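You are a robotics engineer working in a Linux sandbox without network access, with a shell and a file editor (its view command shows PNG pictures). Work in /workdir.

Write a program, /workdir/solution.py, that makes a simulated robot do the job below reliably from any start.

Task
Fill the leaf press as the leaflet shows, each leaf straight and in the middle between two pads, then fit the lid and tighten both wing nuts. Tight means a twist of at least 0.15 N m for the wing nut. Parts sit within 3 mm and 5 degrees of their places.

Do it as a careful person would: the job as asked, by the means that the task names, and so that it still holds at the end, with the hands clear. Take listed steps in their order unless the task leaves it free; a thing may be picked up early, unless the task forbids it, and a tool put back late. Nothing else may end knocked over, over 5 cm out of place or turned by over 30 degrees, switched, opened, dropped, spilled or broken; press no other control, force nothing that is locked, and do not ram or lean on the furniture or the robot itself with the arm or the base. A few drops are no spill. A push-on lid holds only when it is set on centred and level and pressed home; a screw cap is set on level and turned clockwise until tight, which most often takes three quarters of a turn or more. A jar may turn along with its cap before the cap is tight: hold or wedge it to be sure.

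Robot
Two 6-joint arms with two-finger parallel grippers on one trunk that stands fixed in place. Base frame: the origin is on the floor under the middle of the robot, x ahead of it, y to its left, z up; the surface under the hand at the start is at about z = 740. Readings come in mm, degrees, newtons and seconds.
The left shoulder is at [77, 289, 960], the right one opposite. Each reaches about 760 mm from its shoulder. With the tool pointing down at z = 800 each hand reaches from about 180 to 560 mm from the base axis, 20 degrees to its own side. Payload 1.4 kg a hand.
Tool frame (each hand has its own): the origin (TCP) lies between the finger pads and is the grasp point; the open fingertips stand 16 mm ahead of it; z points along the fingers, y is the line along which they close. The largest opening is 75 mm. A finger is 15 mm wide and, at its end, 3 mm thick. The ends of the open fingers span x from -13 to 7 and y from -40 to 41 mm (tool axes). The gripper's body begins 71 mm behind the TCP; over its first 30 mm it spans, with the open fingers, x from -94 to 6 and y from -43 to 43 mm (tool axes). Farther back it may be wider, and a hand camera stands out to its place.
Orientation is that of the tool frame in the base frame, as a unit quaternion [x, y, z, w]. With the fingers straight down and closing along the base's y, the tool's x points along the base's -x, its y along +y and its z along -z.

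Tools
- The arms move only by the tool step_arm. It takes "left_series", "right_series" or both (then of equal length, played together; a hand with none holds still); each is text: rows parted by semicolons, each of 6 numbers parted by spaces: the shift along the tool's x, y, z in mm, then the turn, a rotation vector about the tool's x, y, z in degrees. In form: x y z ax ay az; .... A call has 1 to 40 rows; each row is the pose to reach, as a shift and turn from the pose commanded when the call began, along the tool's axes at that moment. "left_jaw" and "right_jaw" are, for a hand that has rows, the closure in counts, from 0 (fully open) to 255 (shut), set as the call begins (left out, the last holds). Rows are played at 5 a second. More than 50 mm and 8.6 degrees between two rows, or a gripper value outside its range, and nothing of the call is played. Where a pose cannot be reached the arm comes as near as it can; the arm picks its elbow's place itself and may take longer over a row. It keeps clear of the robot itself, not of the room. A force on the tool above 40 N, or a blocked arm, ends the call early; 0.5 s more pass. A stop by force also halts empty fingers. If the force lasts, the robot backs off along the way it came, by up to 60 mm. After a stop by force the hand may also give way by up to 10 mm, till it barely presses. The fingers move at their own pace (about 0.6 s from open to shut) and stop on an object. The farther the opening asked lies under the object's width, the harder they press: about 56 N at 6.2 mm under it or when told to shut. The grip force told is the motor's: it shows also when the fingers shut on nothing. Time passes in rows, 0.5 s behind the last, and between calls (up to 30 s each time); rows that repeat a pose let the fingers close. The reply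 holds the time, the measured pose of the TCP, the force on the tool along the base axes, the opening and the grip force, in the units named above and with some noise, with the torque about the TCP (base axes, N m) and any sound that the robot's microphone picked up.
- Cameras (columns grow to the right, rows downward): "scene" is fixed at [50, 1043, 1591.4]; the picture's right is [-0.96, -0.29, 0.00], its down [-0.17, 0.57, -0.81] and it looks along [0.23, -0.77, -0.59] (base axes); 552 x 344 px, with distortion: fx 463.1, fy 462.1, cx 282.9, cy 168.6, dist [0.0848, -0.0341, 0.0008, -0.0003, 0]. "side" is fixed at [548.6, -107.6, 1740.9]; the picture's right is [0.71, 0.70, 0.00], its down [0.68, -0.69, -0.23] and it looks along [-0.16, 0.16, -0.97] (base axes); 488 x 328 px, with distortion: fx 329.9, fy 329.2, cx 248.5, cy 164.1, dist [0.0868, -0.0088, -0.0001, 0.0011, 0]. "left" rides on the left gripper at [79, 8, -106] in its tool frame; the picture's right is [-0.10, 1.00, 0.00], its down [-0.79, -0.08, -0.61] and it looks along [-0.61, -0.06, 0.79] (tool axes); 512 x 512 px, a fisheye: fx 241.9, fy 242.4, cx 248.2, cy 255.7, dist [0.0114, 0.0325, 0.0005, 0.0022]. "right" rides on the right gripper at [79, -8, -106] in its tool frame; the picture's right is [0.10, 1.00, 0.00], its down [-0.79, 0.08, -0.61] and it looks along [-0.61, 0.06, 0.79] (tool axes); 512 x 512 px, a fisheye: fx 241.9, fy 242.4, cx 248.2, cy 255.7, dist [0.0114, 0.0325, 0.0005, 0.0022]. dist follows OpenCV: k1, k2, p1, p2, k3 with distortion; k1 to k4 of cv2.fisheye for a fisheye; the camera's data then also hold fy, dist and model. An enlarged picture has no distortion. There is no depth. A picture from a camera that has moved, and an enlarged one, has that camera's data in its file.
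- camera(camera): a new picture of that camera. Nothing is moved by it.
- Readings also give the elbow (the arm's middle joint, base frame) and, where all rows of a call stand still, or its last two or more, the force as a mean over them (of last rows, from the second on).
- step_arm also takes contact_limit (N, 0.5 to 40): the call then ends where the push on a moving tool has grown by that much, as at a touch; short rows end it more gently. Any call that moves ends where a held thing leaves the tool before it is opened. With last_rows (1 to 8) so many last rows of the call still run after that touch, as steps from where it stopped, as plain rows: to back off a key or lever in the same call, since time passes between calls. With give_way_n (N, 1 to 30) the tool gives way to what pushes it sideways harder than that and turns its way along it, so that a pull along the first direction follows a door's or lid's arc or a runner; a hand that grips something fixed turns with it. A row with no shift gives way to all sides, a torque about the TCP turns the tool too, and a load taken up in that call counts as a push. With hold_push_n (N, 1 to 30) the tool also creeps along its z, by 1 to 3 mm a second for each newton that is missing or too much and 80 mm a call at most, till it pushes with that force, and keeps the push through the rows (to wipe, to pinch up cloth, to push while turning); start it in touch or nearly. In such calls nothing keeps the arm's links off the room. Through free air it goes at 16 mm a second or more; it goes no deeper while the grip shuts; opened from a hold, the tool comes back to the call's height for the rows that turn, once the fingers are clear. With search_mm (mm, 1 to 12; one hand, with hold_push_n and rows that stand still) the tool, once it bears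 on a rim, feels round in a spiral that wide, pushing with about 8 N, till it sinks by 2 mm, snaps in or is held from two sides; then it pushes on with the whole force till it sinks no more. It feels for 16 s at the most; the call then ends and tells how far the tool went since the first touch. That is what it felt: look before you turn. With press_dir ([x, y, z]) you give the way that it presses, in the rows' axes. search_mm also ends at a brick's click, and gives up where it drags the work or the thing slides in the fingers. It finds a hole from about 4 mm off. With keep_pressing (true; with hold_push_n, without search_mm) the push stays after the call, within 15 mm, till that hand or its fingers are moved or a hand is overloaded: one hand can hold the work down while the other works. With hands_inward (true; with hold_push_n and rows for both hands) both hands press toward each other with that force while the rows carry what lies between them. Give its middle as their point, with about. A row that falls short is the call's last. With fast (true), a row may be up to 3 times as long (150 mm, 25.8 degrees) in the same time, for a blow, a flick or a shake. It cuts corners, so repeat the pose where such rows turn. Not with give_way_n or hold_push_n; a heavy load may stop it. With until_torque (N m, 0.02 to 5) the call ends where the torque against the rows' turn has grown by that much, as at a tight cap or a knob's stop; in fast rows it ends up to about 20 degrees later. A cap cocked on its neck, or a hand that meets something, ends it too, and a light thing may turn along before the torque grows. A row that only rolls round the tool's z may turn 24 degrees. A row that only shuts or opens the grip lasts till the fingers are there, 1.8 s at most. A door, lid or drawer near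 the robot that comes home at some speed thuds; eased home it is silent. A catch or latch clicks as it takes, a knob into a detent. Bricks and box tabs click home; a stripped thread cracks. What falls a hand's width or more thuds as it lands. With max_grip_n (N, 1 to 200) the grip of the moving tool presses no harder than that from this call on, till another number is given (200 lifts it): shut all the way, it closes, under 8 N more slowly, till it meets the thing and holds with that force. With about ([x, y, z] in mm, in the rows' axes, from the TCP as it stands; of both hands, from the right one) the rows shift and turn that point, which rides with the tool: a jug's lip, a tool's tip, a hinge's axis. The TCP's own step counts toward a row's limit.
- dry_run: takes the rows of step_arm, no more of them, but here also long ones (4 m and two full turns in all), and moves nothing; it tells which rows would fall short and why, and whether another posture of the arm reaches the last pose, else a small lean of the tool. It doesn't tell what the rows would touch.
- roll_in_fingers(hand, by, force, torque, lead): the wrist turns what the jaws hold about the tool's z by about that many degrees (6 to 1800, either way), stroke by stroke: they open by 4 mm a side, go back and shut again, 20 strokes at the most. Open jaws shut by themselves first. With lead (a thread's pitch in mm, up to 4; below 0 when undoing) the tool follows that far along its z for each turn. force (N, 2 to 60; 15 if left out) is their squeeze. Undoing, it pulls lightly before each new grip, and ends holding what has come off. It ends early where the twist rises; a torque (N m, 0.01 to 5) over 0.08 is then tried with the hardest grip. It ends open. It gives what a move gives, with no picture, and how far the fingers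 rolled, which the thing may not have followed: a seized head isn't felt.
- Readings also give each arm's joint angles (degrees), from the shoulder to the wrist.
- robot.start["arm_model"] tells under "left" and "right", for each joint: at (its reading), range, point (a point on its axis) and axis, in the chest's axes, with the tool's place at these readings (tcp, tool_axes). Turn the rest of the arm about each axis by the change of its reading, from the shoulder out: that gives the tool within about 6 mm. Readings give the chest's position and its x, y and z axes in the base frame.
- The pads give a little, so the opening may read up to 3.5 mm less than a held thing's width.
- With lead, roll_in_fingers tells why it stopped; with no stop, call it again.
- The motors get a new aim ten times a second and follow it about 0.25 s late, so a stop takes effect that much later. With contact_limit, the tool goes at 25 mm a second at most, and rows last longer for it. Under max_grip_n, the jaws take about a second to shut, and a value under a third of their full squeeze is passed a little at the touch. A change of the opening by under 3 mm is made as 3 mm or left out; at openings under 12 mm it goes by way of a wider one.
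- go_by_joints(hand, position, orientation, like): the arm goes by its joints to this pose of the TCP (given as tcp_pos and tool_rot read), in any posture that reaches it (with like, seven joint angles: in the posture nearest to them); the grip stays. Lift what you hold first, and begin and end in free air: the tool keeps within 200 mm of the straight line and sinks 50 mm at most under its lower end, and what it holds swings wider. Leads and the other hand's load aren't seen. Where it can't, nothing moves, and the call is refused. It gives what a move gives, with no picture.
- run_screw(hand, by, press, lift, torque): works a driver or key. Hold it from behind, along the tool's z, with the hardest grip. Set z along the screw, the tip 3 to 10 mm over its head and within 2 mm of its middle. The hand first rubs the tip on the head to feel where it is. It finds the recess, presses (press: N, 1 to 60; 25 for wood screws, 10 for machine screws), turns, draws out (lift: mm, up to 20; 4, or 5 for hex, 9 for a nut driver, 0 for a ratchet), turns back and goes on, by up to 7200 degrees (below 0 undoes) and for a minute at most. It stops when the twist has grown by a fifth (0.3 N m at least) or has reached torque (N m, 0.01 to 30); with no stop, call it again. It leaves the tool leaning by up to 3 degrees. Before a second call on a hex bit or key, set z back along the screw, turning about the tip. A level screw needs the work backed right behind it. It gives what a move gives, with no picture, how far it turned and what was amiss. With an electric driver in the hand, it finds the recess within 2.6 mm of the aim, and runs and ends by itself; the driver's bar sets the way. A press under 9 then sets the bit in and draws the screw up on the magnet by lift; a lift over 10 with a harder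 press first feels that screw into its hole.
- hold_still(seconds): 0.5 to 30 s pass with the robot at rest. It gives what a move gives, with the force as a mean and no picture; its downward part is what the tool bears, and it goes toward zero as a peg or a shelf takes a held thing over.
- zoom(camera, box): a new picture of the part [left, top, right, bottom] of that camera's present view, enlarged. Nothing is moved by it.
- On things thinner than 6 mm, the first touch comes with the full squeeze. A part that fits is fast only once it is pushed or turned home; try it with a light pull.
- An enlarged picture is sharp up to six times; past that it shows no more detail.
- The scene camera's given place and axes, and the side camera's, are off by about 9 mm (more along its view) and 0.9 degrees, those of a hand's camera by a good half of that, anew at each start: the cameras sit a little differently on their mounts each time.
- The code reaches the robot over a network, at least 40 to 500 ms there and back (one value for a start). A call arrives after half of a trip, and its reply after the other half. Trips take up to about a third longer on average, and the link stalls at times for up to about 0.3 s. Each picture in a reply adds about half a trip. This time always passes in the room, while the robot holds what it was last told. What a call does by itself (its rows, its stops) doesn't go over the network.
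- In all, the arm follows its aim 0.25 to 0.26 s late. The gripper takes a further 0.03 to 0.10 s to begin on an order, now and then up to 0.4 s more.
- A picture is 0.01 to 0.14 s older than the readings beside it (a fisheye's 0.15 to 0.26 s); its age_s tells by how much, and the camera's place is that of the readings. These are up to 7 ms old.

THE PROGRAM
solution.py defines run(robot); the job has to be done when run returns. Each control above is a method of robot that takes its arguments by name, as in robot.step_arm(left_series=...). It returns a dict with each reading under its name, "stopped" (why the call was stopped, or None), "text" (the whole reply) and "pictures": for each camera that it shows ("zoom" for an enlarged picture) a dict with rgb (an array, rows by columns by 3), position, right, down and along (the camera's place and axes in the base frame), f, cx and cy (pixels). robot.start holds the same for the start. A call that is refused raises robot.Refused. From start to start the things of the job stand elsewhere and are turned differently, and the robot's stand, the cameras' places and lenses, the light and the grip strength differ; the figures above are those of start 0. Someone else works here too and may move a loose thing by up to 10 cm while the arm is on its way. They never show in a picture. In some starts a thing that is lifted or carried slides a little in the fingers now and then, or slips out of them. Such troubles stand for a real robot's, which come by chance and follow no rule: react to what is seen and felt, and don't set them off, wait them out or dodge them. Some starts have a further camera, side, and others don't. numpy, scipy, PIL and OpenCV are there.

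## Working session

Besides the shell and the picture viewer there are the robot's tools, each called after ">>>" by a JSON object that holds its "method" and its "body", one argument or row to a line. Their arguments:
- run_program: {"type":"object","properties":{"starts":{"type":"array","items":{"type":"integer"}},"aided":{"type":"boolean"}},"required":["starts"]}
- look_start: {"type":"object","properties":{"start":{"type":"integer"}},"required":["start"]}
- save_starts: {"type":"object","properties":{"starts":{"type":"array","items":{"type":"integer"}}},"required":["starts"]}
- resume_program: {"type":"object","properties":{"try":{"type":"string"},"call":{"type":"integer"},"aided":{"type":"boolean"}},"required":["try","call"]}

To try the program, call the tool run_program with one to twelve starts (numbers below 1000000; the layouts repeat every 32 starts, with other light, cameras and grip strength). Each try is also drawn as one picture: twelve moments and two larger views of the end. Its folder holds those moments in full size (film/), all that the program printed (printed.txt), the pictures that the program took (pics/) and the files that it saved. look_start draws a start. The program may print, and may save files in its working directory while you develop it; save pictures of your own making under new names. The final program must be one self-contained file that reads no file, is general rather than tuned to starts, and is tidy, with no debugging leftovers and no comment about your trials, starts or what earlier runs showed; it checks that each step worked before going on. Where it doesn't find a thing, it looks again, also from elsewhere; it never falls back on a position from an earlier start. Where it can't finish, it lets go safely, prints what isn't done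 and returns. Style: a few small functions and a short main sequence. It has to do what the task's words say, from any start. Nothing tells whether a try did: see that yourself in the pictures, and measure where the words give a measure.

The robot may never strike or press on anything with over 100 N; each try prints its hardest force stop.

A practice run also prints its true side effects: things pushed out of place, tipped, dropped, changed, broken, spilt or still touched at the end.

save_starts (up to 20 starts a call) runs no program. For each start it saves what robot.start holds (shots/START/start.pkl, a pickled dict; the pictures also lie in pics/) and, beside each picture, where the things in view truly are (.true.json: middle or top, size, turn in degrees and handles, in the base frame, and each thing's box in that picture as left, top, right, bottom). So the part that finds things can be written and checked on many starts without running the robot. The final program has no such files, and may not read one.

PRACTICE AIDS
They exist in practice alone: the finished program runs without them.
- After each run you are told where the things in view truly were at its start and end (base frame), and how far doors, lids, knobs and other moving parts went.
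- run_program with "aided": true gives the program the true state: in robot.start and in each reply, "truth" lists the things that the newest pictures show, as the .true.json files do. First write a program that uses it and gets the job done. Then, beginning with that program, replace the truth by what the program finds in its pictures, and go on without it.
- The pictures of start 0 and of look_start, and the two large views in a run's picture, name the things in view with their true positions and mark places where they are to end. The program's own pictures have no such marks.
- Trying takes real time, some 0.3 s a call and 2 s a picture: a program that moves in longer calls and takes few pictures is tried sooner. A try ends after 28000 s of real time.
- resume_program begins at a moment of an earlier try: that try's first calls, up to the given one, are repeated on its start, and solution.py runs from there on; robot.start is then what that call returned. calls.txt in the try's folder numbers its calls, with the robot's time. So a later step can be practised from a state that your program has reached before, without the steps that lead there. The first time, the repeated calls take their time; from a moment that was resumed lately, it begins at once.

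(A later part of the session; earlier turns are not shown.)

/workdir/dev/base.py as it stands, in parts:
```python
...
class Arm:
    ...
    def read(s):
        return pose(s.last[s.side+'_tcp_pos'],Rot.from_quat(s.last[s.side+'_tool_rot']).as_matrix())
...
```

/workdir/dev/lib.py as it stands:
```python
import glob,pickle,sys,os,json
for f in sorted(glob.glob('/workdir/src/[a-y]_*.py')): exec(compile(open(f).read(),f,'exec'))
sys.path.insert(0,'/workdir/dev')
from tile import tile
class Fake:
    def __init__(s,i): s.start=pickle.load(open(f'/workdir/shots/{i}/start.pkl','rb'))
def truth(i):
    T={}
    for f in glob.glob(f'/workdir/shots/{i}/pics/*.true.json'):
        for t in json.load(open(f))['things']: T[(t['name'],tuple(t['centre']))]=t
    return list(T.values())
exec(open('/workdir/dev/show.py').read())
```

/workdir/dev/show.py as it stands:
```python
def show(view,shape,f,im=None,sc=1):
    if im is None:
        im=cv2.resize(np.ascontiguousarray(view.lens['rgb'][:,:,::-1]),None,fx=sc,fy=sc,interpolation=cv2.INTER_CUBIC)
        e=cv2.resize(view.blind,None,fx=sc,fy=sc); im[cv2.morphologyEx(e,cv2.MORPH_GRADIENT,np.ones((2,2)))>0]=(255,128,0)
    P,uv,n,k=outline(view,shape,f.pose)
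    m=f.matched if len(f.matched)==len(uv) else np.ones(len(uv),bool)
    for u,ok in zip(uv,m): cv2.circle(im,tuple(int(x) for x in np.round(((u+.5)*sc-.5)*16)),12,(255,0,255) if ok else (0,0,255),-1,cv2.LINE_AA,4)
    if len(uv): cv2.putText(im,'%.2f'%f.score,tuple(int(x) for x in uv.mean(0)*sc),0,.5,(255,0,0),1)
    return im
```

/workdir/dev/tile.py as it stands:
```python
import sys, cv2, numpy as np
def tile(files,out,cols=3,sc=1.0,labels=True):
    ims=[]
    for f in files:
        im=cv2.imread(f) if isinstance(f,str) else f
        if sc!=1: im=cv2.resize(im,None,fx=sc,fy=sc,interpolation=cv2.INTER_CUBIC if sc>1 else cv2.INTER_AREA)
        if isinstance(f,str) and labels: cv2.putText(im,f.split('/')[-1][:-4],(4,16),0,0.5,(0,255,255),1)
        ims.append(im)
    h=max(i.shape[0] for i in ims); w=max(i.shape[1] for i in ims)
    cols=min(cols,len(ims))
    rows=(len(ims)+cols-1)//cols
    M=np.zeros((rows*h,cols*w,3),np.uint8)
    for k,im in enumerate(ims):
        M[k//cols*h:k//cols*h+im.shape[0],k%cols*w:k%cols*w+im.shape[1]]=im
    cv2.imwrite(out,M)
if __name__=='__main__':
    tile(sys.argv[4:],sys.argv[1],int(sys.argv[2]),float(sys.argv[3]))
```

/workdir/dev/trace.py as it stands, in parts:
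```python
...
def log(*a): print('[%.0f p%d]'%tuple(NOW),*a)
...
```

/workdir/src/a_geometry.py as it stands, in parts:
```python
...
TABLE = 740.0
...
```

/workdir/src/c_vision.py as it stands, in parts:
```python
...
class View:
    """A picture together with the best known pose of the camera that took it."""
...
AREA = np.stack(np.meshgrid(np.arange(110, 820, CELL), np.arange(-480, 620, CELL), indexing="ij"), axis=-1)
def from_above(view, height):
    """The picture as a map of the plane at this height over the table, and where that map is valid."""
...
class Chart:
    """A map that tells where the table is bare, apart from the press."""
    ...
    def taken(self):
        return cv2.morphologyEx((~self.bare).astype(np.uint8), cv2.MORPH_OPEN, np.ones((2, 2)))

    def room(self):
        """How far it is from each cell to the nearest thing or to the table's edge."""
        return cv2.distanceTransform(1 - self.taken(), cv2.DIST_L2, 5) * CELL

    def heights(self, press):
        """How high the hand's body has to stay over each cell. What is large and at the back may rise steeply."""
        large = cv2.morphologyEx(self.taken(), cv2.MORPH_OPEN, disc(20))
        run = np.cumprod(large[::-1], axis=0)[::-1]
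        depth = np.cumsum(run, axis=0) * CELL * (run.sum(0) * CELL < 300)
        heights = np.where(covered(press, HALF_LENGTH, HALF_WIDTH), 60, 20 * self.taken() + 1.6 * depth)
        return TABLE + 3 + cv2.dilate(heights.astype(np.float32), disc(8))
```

>>> {"method": "run_program", "body": {
  "starts": [8,13,18]
}}

```text
start 8: the program ran to its end; ended at 130 s after 90 calls; force stops 0; side effects: none; picture: runs/016_start8/film.png
truly, at the start (base frame, mm): press base middle [447.0, 99.0, 769.0], turned -32.0 degrees; blotting pad middle [409.0, 308.0, 754.0], turned -91.0 degrees; red oak leaf middle [465.0, -181.0, 753.0], turned -79.0 degrees; blotting pad middle [494.0, 306.0, 754.0], turned -91.0 degrees; yellow beech leaf middle [548.0, -164.0, 753.0], turned -79.0 degrees; blotting pad middle [579.0, 305.0, 754.0], turned -91.0 degrees; green salal leaf middle [382.0, -198.0, 753.0], turned -79.0 degrees; blotting pad middle [664.0, 304.0, 754.0], turned -91.0 degrees; press lid middle [662.0, -93.0, 754.0], turned 119.0 degrees; wing nut middle [578.0, 48.0, 746.0], turned -67.0 degrees; wing nut middle [660.0, 39.0, 750.0], turned -124.0 degrees; leaf rest middle [507.0, -172.0, 746.0], turned -79.0 degrees; oak tray middle [475.0, 590.0, 751.0], turned -90.0 degrees; pad rest middle [536.0, 306.0, 746.0], turned -91.0 degrees
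truly, at the end (base frame, mm): press base middle [447.0, 99.0, 769.0], turned -32.0 degrees; blotting pad middle [409.0, 308.0, 754.0], turned -91.0 degrees; red oak leaf middle [465.0, -181.0, 753.0], turned -79.0 degrees; blotting pad middle [494.0, 306.0, 754.0], turned -91.0 degrees; yellow beech leaf middle [548.0, -164.0, 753.0], turned -79.0 degrees; blotting pad middle [579.0, 305.0, 754.0], turned -91.0 degrees; green salal leaf middle [382.0, -198.0, 753.0], turned -79.0 degrees; blotting pad middle [664.0, 304.0, 754.0], turned -91.0 degrees; press lid middle [662.0, -93.0, 754.0], turned 119.0 degrees; wing nut middle [578.0, 48.0, 746.0], turned -67.0 degrees; wing nut middle [660.0, 39.0, 750.0], turned -124.0 degrees; pad rest middle [536.0, 306.0, 746.0], turned -91.0 degrees; oak tray middle [475.0, 590.0, 751.0], turned -90.0 degrees; leaf rest middle [507.0, -172.0, 746.0], turned -79.0 degrees; blue t-shirt middle [598.0, -569.0, 742.0], its own corners (two of the hem, then the upper outer ends) [[346.0, -436.0, 742.0], [392.0, -766.0, 742.0], [747.0, -803.0, 743.0], [677.0, -303.0, 743.0]], the middle of its top edge [799.0, -541.0, 742.0], 100% lying open; twin vase middle [657.0, 600.0, 789.0], turned -90.0 degrees
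0.16 post0.00 hole0.00
red leaf [ 465.43 -179.36  751.94] -77.13292683021533 0.0
[98 p27] sight right yellow leaf (548.0 -170.0 748.0 y114.0 t0.0) -> (546.8 -159.8 752.5 y-76.6 t0.0) s1.00 r0.11 post0.00 hole0.00
yellow leaf [ 546.84 -159.76  752.49] -76.61421908376172 0.0
[101 p29] sight right green leaf (384.0 -198.0 748.0 y102.0 t0.0) -> (383.0 -197.2 752.8 y-77.3 t0.0) s0.95 r0.17 post0.00 hole0.00
green leaf [ 383.02 -197.24  752.82] -77.30580260242652 0.0
[104 p31] sight right lid (284.0 -260.0 748.0 y96.0 t0.0) -> None s0.68 r0.34 post0.00 hole0.00
[104 p32] sight right lid (652.0 -90.0 748.0 y120.0 t0.0) -> (664.7 -85.4 741.4 y120.5 t17.6) s0.99 r0.09 post0.00 hole0.92
lid [664.66 -85.45 741.36] 120.45681803988477 17.596986620560674
nut [ 358.07 -170.04  740.  ] 0.2807017543859649 [ 355.87 -166.75  748.16] 43.71265737855107 115.89770606772038
nut [ 368.  -224.9  740. ] 0.34782608695652173 [ 358.42 -176.24  739.9 ] 126.50978570110243 0.8397105569113245
nut [ 406.24 -156.56  740.  ] 0.25555555555555554 [ 411.96 -155.14  750.66] 13.700826630732854 115.91082608343528
nut [ 420.33 -210.41  740.  ] 0.38764044943820225 [ 431.51 -203.39  750.82] -18.258516034242493 117.33131531564493
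nut [574.48  58.98 740.  ] 0.8924731182795699 [585.94  61.44 748.19] -65.84846725729948 116.06823030579683
nut [ 577.67 -115.78  740.  ] 0.25 [ 584.5  -112.88  739.8 ] 13.41913923603903 1.069681611420189
nut [ 619.33 -161.13  740.  ] 0.25555555555555554 [ 595.36 -113.33  750.25] 13.543500212601694 115.94169935316344
nut [660.26  51.29 740.  ] 0.9456521739130435 [661.1   50.88 737.81] 57.36944867415499 0.9042725254954522
nut [ 363.04 -165.52  740.  ] 0.3855421686746988 [ 356.36 -161.78  753.07] 42.322330337578094 117.05378207461293
nut [ 425.37 -209.31  740.  ] 0.26262626262626265 [ 423.07 -193.28  753.09] 9.481557761852656 116.79939409531788
nut [576.65  58.03 740.  ] 0.9289617486338798 [587.23  60.18 747.98] -65.76513576586211 116.38888767411703
nut [ 669.35 -154.04  740.  ] 0.2777777777777778 [ 613.28 -101.94  750.34] 4.7273418834026435 116.68598271119606
nut [661.91  49.37 740.  ] 0.9513513513513514 [661.86  50.05 739.43] 57.47871337937554 1.0316747964204205
nut [372.79 152.9  740.  ] 0.25862068965517243 [367.49 145.96 739.4 ] 63.11895970654545 0.6469020160392559
nut [569.98  66.59 740.  ] 0.9222222222222223 [584.78  63.51 743.97] -66.10171831997839 116.08994488303728
nut [653.16  56.73 740.  ] 0.9301075268817204 [661.81  51.47 731.75] 57.726748642275744 1.2354866979631294

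start 13: the program ran to its end; ended at 202 s after 138 calls; force stops 0; side effects: none; picture: runs/016_start13/film.png
truly, at the start (base frame, mm): press base middle [389.0, 152.0, 769.0], turned -31.0 degrees; blotting pad middle [395.0, 377.0, 754.0], turned -85.0 degrees; red oak leaf middle [410.0, -18.0, 753.0], turned -90.0 degrees; blotting pad middle [480.0, 384.0, 754.0], turned -85.0 degrees; yellow beech leaf middle [495.0, -15.0, 764.0], turned -89.0 degrees; blotting pad middle [565.0, 390.0, 754.0], turned -85.0 degrees; green salal leaf middle [325.0, -19.0, 753.0], turned -90.0 degrees; blotting pad middle [649.0, 397.0, 754.0], turned -85.0 degrees; press lid middle [561.0, 20.0, 757.0], turned -3.0 degrees; wing nut middle [488.0, 260.0, 750.0], turned -59.0 degrees; wing nut middle [606.0, 249.0, 750.0], turned -94.0 degrees; leaf rest middle [452.0, -18.0, 746.0], turned -90.0 degrees; oak tray middle [425.0, 690.0, 751.0], turned -90.0 degrees; pad rest middle [522.0, 387.0, 746.0], turned -85.0 degrees
truly, at the end (base frame, mm): press base middle [389.0, 152.0, 769.0], turned -31.0 degrees; blotting pad middle [395.0, 377.0, 754.0], turned -85.0 degrees; red oak leaf middle [410.0, -18.0, 753.0], turned -90.0 degrees; blotting pad middle [480.0, 384.0, 754.0], turned -85.0 degrees; yellow beech leaf middle [495.0, -15.0, 764.0], turned -89.0 degrees; blotting pad middle [565.0, 390.0, 754.0], turned -85.0 degrees; green salal leaf middle [325.0, -19.0, 753.0], turned -90.0 degrees; blotting pad middle [649.0, 397.0, 754.0], turned -85.0 degrees; press lid middle [561.0, 20.0, 757.0], turned -3.0 degrees; wing nut middle [488.0, 260.0, 750.0], turned -59.0 degrees; wing nut middle [606.0, 249.0, 750.0], turned -94.0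 degrees; pad rest middle [522.0, 387.0, 746.0], turned -85.0 degrees; blue t-shirt middle [548.0, -469.0, 742.0], its own corners (two of the hem, then the upper outer ends) [[296.0, -336.0, 742.0], [342.0, -666.0, 742.0], [697.0, -703.0, 743.0], [627.0, -203.0, 743.0]], the middle of its top edge [749.0, -441.0, 742.0], 100% lying open; oak tray middle [425.0, 690.0, 751.0], turned -90.0 degrees; leaf rest middle [452.0, -18.0, 746.0], turned -90.0 degrees; twin vase middle [607.0, 700.0, 789.0], turned -90.0 degrees
right green leaf (324.0 -24.0 748.0 y90.0 t0.0) -> (325.3 -25.0 753.1 y-88.8 t0.0) s0.98 r0.15 post0.00 hole0.00
green leaf [325.29 -25.   753.12] -88.82593932705613 0.0
[174 p54] sight right lid (558.0 12.0 748.0 y0.0 t0.0) -> (561.9 17.4 746.6 y-2.6 t21.6) s0.92 r0.13 post0.00 hole1.00
lid [561.9   17.38 746.63] -2.5709411602664836 21.5894865231423
nut [306.   -45.05 740.  ] 0.19337016574585636 [312.02 -39.48 749.93] -21.06889331535431 116.40801471180895
nut [307.18   9.76 740.  ] 0.2222222222222222 [302.11   3.98 752.18] -179.2218285384239 116.31489567900383
nut [325.82 178.38 740.  ] 0.0 [325.82 178.38 740.  ] 0.0 0.0
nut [354.32 -42.7  740.  ] 0.2154696132596685 [363.67 -35.   750.47] -8.090816126875128 116.43066568616024
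nut [352.24  11.88 740.  ] 0.2268041237113402 [358.56   5.11 751.56] -178.02861240183893 117.48099709976944
nut [485.62 264.46 740.  ] 0.9726775956284153 [486.82 264.99 737.67] 121.63155149494493 0.4385221265110151
nut [484.39  29.95 740.  ] 0.2 [495.6  -24.07 750.86] 61.13044497072777 116.48328519841101
nut [565.4  521.07 740.  ] 0.2768361581920904 [567.41 514.03 750.12] -179.30221081819954 116.30156347871709
nut [604.39 256.42 740.  ] 0.9728260869565217 [607.21 257.03 736.13] 86.58004271374898 0.8505515323243158
nut [360.93 -42.54 740.  ] 0.2303370786516854 [352.79 -36.72 751.48] 16.573852621533206 116.67475092684846
nut [439.31  15.24 740.  ] 0.2094240837696335 [441.81   6.57 751.29] -177.3438083478482 116.86449688217132
nut [433.25 155.17 740.  ] 0.0 [433.25 155.17 740.  ] 0.0 0.0
nut [485.01 263.55 740.  ] 0.9027027027027027 [485.32 263.17 737.78] 121.76060525499918 0.8756732556200162
nut [603.58 255.03 740.  ] 0.9510869565217391 [604.89 255.43 737.  ] 86.93819657391923 0.6977658032462093
nut [673.71 520.71 740.  ] 0.3220338983050847 [678.94 512.54 751.26] -179.2509905093561 116.98613025856034
nut [311.93  18.81 740.  ] 0.34615384615384615 [301.44  22.91 750.26] 33.080923509746015 116.46199991970904
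nut [319.01 186.05 740.  ] 0.0 [319.01 186.05 740.  ] 0.0 0.0
nut [355.38  22.77 740.  ] 0.2648648648648649 [358.44  33.25 751.18] 1.7504328305321883 114.61399265769273
nut [354.89 -30.81 740.  ] 0.34806629834254144 [353.02 -28.54 749.23] 33.08071486210415 117.37765864310047
nut [483.75 267.97 740.  ] 0.9415204678362573 [485.22 268.73 739.42] 122.49028619875044 1.8718326133259575
nut [606.55 272.34 740.  ] 0.9375 [606.45 259.62 735.14] 86.41847507284994 0.6199410944737824
nut [793.9  -46.05 740.  ] 0.0 [793.9  -46.05 740.  ] 0.0 0.0

start 18: the program ran to its end; ended at 131 s after 91 calls; force stops 0; side effects: none; picture: runs/016_start18/film.png
truly, at the start (base frame, mm): press base middle [402.0, 14.0, 769.0], turned -179.0 degrees; blotting pad middle [300.0, 212.0, 754.0], turned -72.0 degrees; red oak leaf middle [361.0, -102.0, 753.0], turned -97.0 degrees; blotting pad middle [381.0, 239.0, 754.0], turned -72.0 degrees; yellow beech leaf middle [445.0, -113.0, 753.0], turned -97.0 degrees; blotting pad middle [462.0, 266.0, 754.0], turned -72.0 degrees; green salal leaf middle [277.0, -92.0, 753.0], turned -97.0 degrees; blotting pad middle [542.0, 293.0, 754.0], turned -72.0 degrees; press lid middle [530.0, -123.0, 758.0], turned -97.0 degrees; wing nut middle [578.0, 116.0, 750.0], turned -95.0 degrees; wing nut middle [519.0, 111.0, 750.0], turned -87.0 degrees; pad rest middle [421.0, 252.0, 746.0], turned -72.0 degrees; leaf rest middle [403.0, -107.0, 746.0], turned -97.0 degrees; leaf press leaflet middle [713.0, -19.0, 873.0], turned -88.0 degrees
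truly, at the end (base frame, mm): press base middle [402.0, 14.0, 769.0], turned -179.0 degrees; blotting pad middle [300.0, 212.0, 754.0], turned -72.0 degrees; red oak leaf middle [361.0, -102.0, 753.0], turned -97.0 degrees; blotting pad middle [381.0, 239.0, 754.0], turned -72.0 degrees; yellow beech leaf middle [445.0, -113.0, 753.0], turned -97.0 degrees; blotting pad middle [462.0, 266.0, 754.0], turned -72.0 degrees; green salal leaf middle [277.0, -92.0, 753.0], turned -97.0 degrees; blotting pad middle [542.0, 293.0, 754.0], turned -72.0 degrees; press lid middle [530.0, -123.0, 758.0], turned -97.0 degrees; wing nut middle [578.0, 116.0, 750.0], turned -95.0 degrees; wing nut middle [519.0, 111.0, 750.0], turned -87.0 degrees; pad rest middle [421.0, 252.0, 746.0], turned -72.0 degrees; oak tray middle [375.0, 590.0, 751.0], turned -90.0 degrees; blue t-shirt middle [499.0, -569.0, 742.0], its own corners (two of the hem, then the upper outer ends) [[246.0, -436.0, 742.0], [292.0, -766.0, 742.0], [647.0, -803.0, 743.0], [577.0, -303.0, 743.0]], the middle of its top edge [699.0, -541.0, 742.0], 100% lying open; twin vase middle [557.0, 600.0, 789.0], turned -90.0 degrees; leaf rest middle [403.0, -107.0, 746.0], turned -97.0 degrees
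748.0 y84.0 t0.0) -> (283.4 -96.4 753.5 y-98.7 t0.0) s0.97 r0.16 post0.00 hole0.00
green leaf [283.38 -96.45 753.46] -98.70330408336368 1.4787793334710982e-06
[103 p31] sight right lid (538.0 -134.0 748.0 y84.0 t0.0) -> (536.8 -133.1 752.3 y81.6 t0.0) s1.00 r0.05 post0.00 hole1.00
lid [ 536.84 -133.11  752.33] 81.63387572493833 1.2074182697257333e-06
nut [ 256.54 -115.31  740.  ] 0.22560975609756098 [ 250.4  -111.85  751.61] 53.27002270600318 116.06172436166953
nut [265.19 -61.3  740.  ] 0.21764705882352942 [258.5  -57.68 753.47] 55.7761310971266 116.14930713369583
nut [ 313.18 -121.06  740.  ] 0.27932960893854747 [ 317.93 -115.65  750.06] -24.255502117163974 115.93855721702208
nut [397.93 -77.64 740.  ] 0.2198952879581152 [391.01 -84.1  751.15] 172.83994630205441 116.40953205408614
nut [519.75 -73.75 740.  ] 0.2848101265822785 [513.01 -78.77 749.22] 80.97526650096934 116.38927943380105
nut [526.82 110.23 740.  ] 0.9107142857142857 [531.11 103.69 737.89] 91.54583975050738 0.24368258999478323
nut [532.09  90.87 740.  ] 0.9289940828402367 [530.93 103.84 738.36] 91.4661604452258 0.16604798935025025
nut [556.91 -59.85 740.  ] 0.28313253012048195 [522.54 -77.96 751.25] 119.10802749831903 116.60962884191645
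nut [347.49 -68.25 740.  ] 0.2962962962962963 [348.47 -63.9  752.68] -32.35531574300103 115.57852368268232
nut [401.5  -76.27 740.  ] 0.27807486631016043 [403.18 -72.08 752.42] 14.461755272762232 115.37845940325326
nut [441.38 270.88 740.  ] 0.2890625 [426.83 276.71 751.7 ] 13.02255791456687 116.97219503385612
nut [532.09 103.74 740.  ] 0.7932960893854749 [533.23 103.05 736.52] 91.87560817783852 0.6623448733774397
nut [591.44 107.08 740.  ] 0.9619565217391305 [592.77 107.68 737.75] 84.02444661908315 0.25639614249811715
nut [ 665.33 -123.71  740.  ] 0.3584905660377358 [ 667.04 -148.04  751.49] 90.01887517460396 116.52668328231987
nut [ 679.13 -154.6   740.  ] 0.3443708609271523 [ 675.44 -160.35  750.13] 101.78792498677531 116.49370686528408
nut [400.42 -71.68 740.  ] 0.31521739130434784 [425.15 -80.89 751.26] -9.42885268857898 119.59392018684463
nut [465.06 419.29 740.  ] 0.3687150837988827 [463.78 419.92 741.83] -1.4223301141668816 1.4343517492961695
nut [525.45 104.64 740.  ] 0.844311377245509 [524.81 108.14 741.15] 93.04195104860487 1.715972890841088
nut [584.23 109.25 740.  ] 0.9322033898305084 [587.74 108.92 736.04] 84.584784589332 0.6931497880855902
nut [688.17  60.4  740.  ] 0.3523809523809524 [687.26  67.86 741.4 ] 172.0678317411553 0.8062115752930853
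```

```bash
cd /workdir && cut -c1-170 runs/016_start8/printed.txt | grep -v '^nut' ; echo; cut -c1-170 runs/016_start13/printed.txt | grep -v '^nut'; echo; cut -c1-170 runs/016_start18/printed.txt | grep -v '^nut' | head -30
```

```text
[6 p1] find_fingers left [ 2.78 -0.82 -0.54  0.04 -0.07 -0.04] 0.99
[8 p2] find_fingers left [ 2.71 -0.83 -0.54 -0.   -0.1   0.03] 0.98
[16 p3] find_fingers right [-6.07 -6.27 -0.14  0.21  0.07 -0.13] 0.95
[18 p4] find_fingers right [-6.04 -6.28 -0.24  0.25  0.06 -0.14] 1.00
[25 p6] sight_press left (437.9 99.9 742.0 y145.5 t0.0) raw(452.1 85.9 745.1 y145.5 t2.8) s0.94 r0.13 post0.87 hole0.00
[28 p7] sight_press left (436.6 98.8 741.9 y147.6 t0.0) raw(439.7 99.9 741.5 y145.6 t0.7) s0.92 r0.14 post0.85 hole0.00
[32 p8] sight_press left (437.7 98.8 742.1 y147.5 t0.0) raw(436.8 98.3 742.5 y147.5 t0.3) s0.92 r0.18 post0.86 hole0.00
[37 p9] sight_press left (436.9 98.3 742.3 y148.2 t0.0) raw(438.5 99.4 744.2 y147.8 t0.4) s0.89 r0.19 post0.75 hole0.00
[41 p10] sight_press left (436.1 98.2 741.7 y147.8 t0.0) raw(436.9 99.2 741.1 y147.9 t0.6) s0.89 r0.22 post0.77 hole0.00
[49 p11] sight_press right (439.0 101.7 742.0 y148.5 t0.0) raw(448.0 101.4 744.1 y146.1 t1.4) s0.95 r0.15 post0.91 hole0.00
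[52 p12] sight_press right (440.2 104.1 742.1 y148.9 t0.0) raw(437.4 102.9 743.1 y148.7 t0.6) s0.93 r0.15 post0.87 hole0.00
[56 p13] sight_press right (440.6 105.1 742.2 y149.1 t0.0) raw(436.4 107.0 742.8 y149.2 t0.4) s0.93 r0.13 post0.81 hole0.00
[58 p14] sight_press right (441.3 105.1 741.8 y149.8 t0.0) raw(438.9 105.6 741.3 y149.4 t0.3) s0.96 r0.10 post0.91 hole0.00
press [441.33 105.09 741.82   0.     0.   149.75]
[89 p23] sight left pad (398.0 316.0 748.0 y90.0 t0.0) -> (397.2 317.8 751.9 y90.8 t0.0) s0.95 r0.10 post0.00 hole0.88
pad [397.23 317.85 751.92] 90.82613797789143 8.537736462515939e-07
[96 p25] sight right red leaf (468.0 -192.0 748.0 y102.0 t0.0) -> (465.4 -179.4 751.9 y-77.1 t0.0) s0.97 r0.16 post0.00 hole0.00
red leaf [ 465.43 -179.36  751.94] -77.13292683021533 0.0
[98 p27] sight right yellow leaf (548.0 -170.0 748.0 y114.0 t0.0) -> (546.8 -159.8 752.5 y-76.6 t0.0) s1.00 r0.11 post0.00 hole0.00
yellow leaf [ 546.84 -159.76  752.49] -76.61421908376172 0.0
[101 p29] sight right green leaf (384.0 -198.0 748.0 y102.0 t0.0) -> (383.0 -197.2 752.8 y-77.3 t0.0) s0.95 r0.17 post0.00 hole0.00
green leaf [ 383.02 -197.24  752.82] -77.30580260242652 0.0
[104 p31] sight right lid (284.0 -260.0 748.0 y96.0 t0.0) -> None s0.68 r0.34 post0.00 hole0.00
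[104 p32] sight right lid (652.0 -90.0 748.0 y120.0 t0.0) -> (664.7 -85.4 741.4 y120.5 t17.6) s0.99 r0.09 post0.00 hole0.92
lid [664.66 -85.45 741.36] 120.45681803988477 17.596986620560674

[7 p1] find_fingers left [ 0.56 -1.4   3.51  0.21  0.08 -0.16] 0.90
[9 p2] find_fingers left [ 0.55 -1.4   3.42  0.24  0.1  -0.18] 1.00
[17 p3] find_fingers right [ 1.    4.15 -0.9  -0.07  0.05 -0.16] 0.96
[19 p4] find_fingers right [ 0.93  4.16 -0.88 -0.13  0.06 -0.22] 0.95
[26 p6] sight_press left (388.3 152.5 742.0 y148.9 t0.0) raw(390.8 149.7 741.2 y148.9 t0.5) s0.99 r0.10 post0.96 hole0.00
[29 p7] sight_press left (387.2 151.5 742.0 y149.0 t0.0) raw(388.5 151.1 742.4 y148.8 t0.3) s0.94 r0.14 post0.93 hole0.00
[32 p8] sight_press left (387.4 152.2 741.8 y149.0 t0.0) raw(387.3 152.1 741.3 y149.1 t0.1) s0.95 r0.12 post0.91 hole0.00
[37 p9] sight_press left (385.6 152.6 742.1 y149.1 t0.0) raw(387.5 151.5 742.6 y149.1 t0.3) s0.93 r0.14 post0.86 hole0.00
[40 p10] sight_press left (384.6 152.5 741.5 y149.0 t0.0) raw(385.5 153.2 740.9 y149.0 t0.2) s0.89 r0.19 post0.80 hole0.00
[48 p11] sight_press right (385.5 153.4 742.0 y149.3 t0.0) raw(389.9 157.2 746.2 y149.7 t1.1) s0.95 r0.15 post0.91 hole0.00
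[51 p12] sight_press right (385.8 153.7 742.1 y149.5 t0.0) raw(385.1 153.5 742.9 y149.5 t0.3) s0.96 r0.11 post0.90 hole0.00
[55 p13] sight_press right (386.0 154.2 742.0 y149.8 t0.0) raw(382.8 155.3 742.0 y149.8 t0.2) s0.93 r0.16 post0.83 hole0.00
[57 p14] sight_press right (386.5 154.8 741.7 y150.1 t0.0) raw(384.9 154.5 741.3 y150.0 t0.2) s0.94 r0.14 post0.86 hole0.00
press [386.46 154.82 741.69   0.     0.   150.14]
[88 p23] sight left pad (228.0 398.0 748.0 y90.0 t0.0) -> None s0.72 r0.33 post0.00 hole0.00
[88 p24] sight left pad (390.0 382.0 748.0 y96.0 t0.0) -> (389.1 382.5 752.5 y96.0 t0.0) s0.96 r0.08 post0.00 hole0.96
pad [389.07 382.54 752.5 ] 96.02907388625269 0.0
[95 p26] sight right red leaf (410.0 -34.0 748.0 y90.0 t0.0) -> (409.7 -23.2 751.1 y-88.8 t0.0) s0.97 r0.16 post0.00 hole0.00
red leaf [409.65 -23.17 751.11] -88.81565658380511 0.0
[98 p28] sight right yellow leaf (504.0 -18.0 748.0 y114.0 t0.0) -> None s0.66 r0.42 post0.00 hole0.00
[101 p30] sight right yellow leaf (500.0 -22.0 748.0 y108.0 t0.0) -> None s0.65 r0.41 post0.00 hole0.00
[109 p32] sight left yellow leaf (508.0 -38.0 748.0 y114.0 t0.0) -> None s0.65 r0.43 post0.00 hole0.00
[113 p34] sight left yellow leaf (502.0 -48.0 748.0 y102.0 t0.0) -> None s0.65 r0.44 post0.00 hole0.00
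[120 p36] sight right yellow leaf (498.0 -18.0 748.0 y108.0 t0.0) -> None s0.45 r0.63 post0.00 hole0.00
[125 p38] sight left yellow leaf (504.0 -46.0 748.0 y108.0 t0.0) -> None s0.62 r0.45 post0.00 hole0.00
[136 p41] sight right yellow leaf (484.0 -28.0 780.0 y108.0 t0.0) -> None s0.51 r0.56 post0.00 hole0.00
[146 p44] sight left yellow leaf (488.0 -16.0 780.0 y108.0 t0.0) -> None s0.62 r0.47 post0.00 hole0.00
[150 p46] sight left yellow leaf (494.0 -16.0 780.0 y96.0 t0.0) -> None s0.64 r0.45 post0.00 hole0.00
[162 p49] sight left yellow leaf (486.0 0.0 780.0 y108.0 t0.0) -> None s0.62 r0.45 post0.00 hole0.00
no loose yellow leaf is to be seen
[171 p52] sight right green leaf (324.0 -24.0 748.0 y90.0 t0.0) -> (325.3 -25.0 753.1 y-88.8 t0.0) s0.98 r0.15 post0.00 hole0.00
green leaf [325.29 -25.   753.12] -88.82593932705613 0.0
[174 p54] sight right lid (558.0 12.0 748.0 y0.0 t0.0) -> (561.9 17.4 746.6 y-2.6 t21.6) s0.92 r0.13 post0.00 hole1.00
lid [561.9   17.38 746.63] -2.5709411602664836 21.5894865231423

[5 p1] find_fingers left [-0.8  -1.8   4.96  0.12  0.04 -0.14] 1.00
[7 p2] find_fingers left [-0.84 -1.8   4.99  0.12  0.06 -0.12] 0.99
[14 p3] find_fingers right [ 4.58 -1.39 -3.67 -0.05  0.22 -0.06] 0.98
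[16 p4] find_fingers right [ 4.58 -1.38 -3.7  -0.06  0.22 -0.04] 0.95
[24 p6] sight_press left (415.3 20.6 742.0 y-0.1 t0.0) raw(389.2 21.7 740.2 y-0.1 t3.7) s0.98 r0.09 post0.94 hole0.00
[27 p7] sight_press left (418.6 17.4 742.1 y-0.3 t0.0) raw(418.1 18.0 743.3 y-0.1 t0.1) s0.96 r0.12 post0.93 hole0.00
[30 p8] sight_press left (420.8 16.8 742.1 y-0.0 t0.0) raw(418.6 16.1 742.9 y-0.4 t0.6) s0.96 r0.11 post0.94 hole0.00
[35 p9] sight_press left (419.9 16.3 742.1 y0.7 t0.0) raw(422.2 15.8 744.1 y0.2 t0.2) s0.95 r0.13 post0.89 hole0.00
[38 p10] sight_press left (418.8 16.2 741.6 y0.7 t0.0) raw(419.3 16.4 741.1 y0.5 t0.0) s0.97 r0.12 post0.95 hole0.00
[46 p11] sight_press right (411.8 8.3 742.0 y-0.6 t0.0) raw(400.5 14.8 741.7 y0.3 t1.3) s0.93 r0.13 post0.87 hole0.00
[50 p12] sight_press right (410.1 7.1 741.9 y-1.0 t0.0) raw(409.3 8.9 741.4 y-0.2 t0.4) s0.94 r0.11 post0.86 hole0.00
[55 p13] sight_press right (410.6 7.5 741.9 y-0.9 t0.0) raw(408.0 6.8 739.8 y-1.0 t0.5) s0.95 r0.12 post0.88 hole0.00
[58 p14] sight_press right (410.6 7.0 742.3 y-0.7 t0.0) raw(409.4 6.8 742.9 y-0.5 t0.4) s0.95 r0.09 post0.92 hole0.00
press [410.58   7.03 742.31   0.     0.    -0.66]
[89 p23] sight left pad (310.0 208.0 748.0 y108.0 t0.0) -> (309.7 211.9 754.3 y107.2 t0.0) s0.99 r0.06 post0.00 hole0.92
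pad [309.69 211.93 754.34] 107.2085295187404 0.0
[95 p25] sight right red leaf (366.0 -120.0 748.0 y84.0 t0.0) -> (367.5 -109.5 752.4 y-98.5 t0.0) s0.93 r0.19 post0.00 hole0.00
red leaf [ 367.55 -109.5   752.39] -98.46974269997023 8.537736462515939e-07
[98 p27] sight right yellow leaf (454.0 -128.0 748.0 y84.0 t0.0) -> (452.0 -121.8 753.0 y-98.2 t0.0) s0.99 r0.13 post0.00 hole0.00
yellow leaf [ 451.97 -121.79  752.95] -98.19933198198734 0.0
[100 p29] sight right green leaf (282.0 -96.0 748.0 y84.0 t0.0) -> (283.4 -96.4 753.5 y-98.7 t0.0) s0.97 r0.16 post0.00 hole0.00
green leaf [283.38 -96.45 753.46] -98.70330408336368 1.4787793334710982e-06
[103 p31] sight right lid (538.0 -134.0 748.0 y84.0 t0.0) -> (536.8 -133.1 752.3 y81.6 t0.0) s1.00 r0.05 post0.00 hole1.00
lid [ 536.84 -133.11  752.33] 81.63387572493833 1.2074182697257333e-06
```

```bash
cd /workdir && ls runs/016_start13/pics | sed -n '50,70p'; python3 dev/tile.py view/t.png 3 0.8 $(ls runs/016_start13/pics/*.png | sed -n '28p;30p;32p;36p;53p;54p')
```

```text
061_right.png
065_left.json
065_left.png
066_zoom.json
066_zoom.png
067_zoom.json
067_zoom.png
071_right.json
071_right.png
072_zoom.json
072_zoom.png
074_right.json
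074_right.png
075_zoom.json
075_zoom.png
078_right.json
078_right.png
079_zoom.json
079_zoom.png
083_left.json
083_left.png
```

View /workdir/view/t.png

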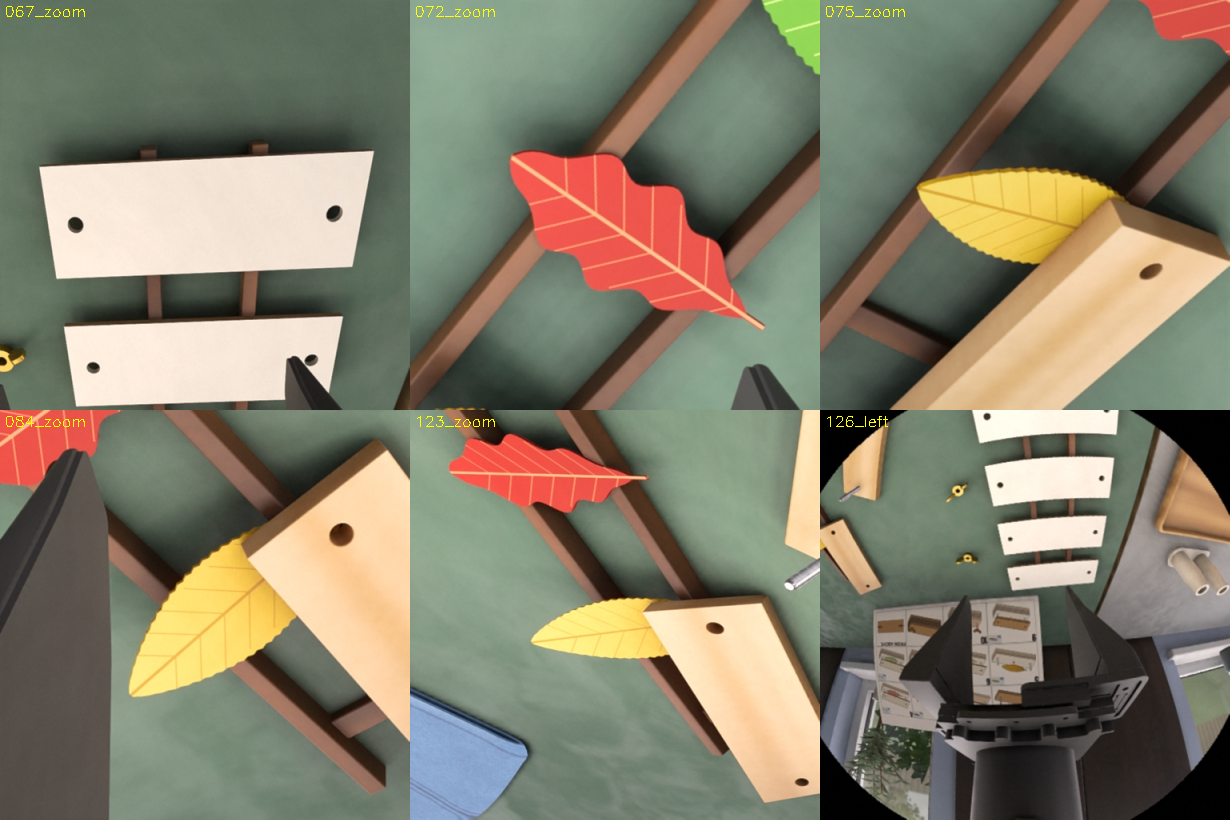

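```bash
cd /workdir && cat > dev/t_chart.py <<'E'
exec(open('/workdir/dev/lib.py').read())
ims=[]
for d in sys.argv[1:]:
    L=pickle.load(open(d+'/log.pkl','rb')); c=Chart(); c.bare,c.steepness=L['chart']
    h=c.heights(L['press'])-TABLE
    im=np.dstack([c.taken()*120, np.clip(c.room()*4,0,255), np.clip(h*2,0,255)]).astype(np.uint8)
    ims.append(im[::-1,::-1].copy())
    M=np.zeros(AREA.shape[:2]+(3,),np.uint8); best=np.zeros(AREA.shape[:2])
    for lens,cam,blind in L['views']:
        v=View(lens,cam); v.blind=blind; rgb,valid=from_above(v,10)
        s=cam[:3,3]-np.dstack([AREA,np.full(valid.shape,750)]); st=s[...,2]/norm(s,axis=-1)*valid
        M[st>best]=rgb[st>best][:,::-1]; best=np.maximum(best,st)
    ims.append(M[::-1,::-1].copy())
tile(ims,'view/t.png',2,1.0)
E
python3 dev/t_chart.py runs/016_start8 runs/016_start13 runs/016_start18
```

```text
(no output)
```

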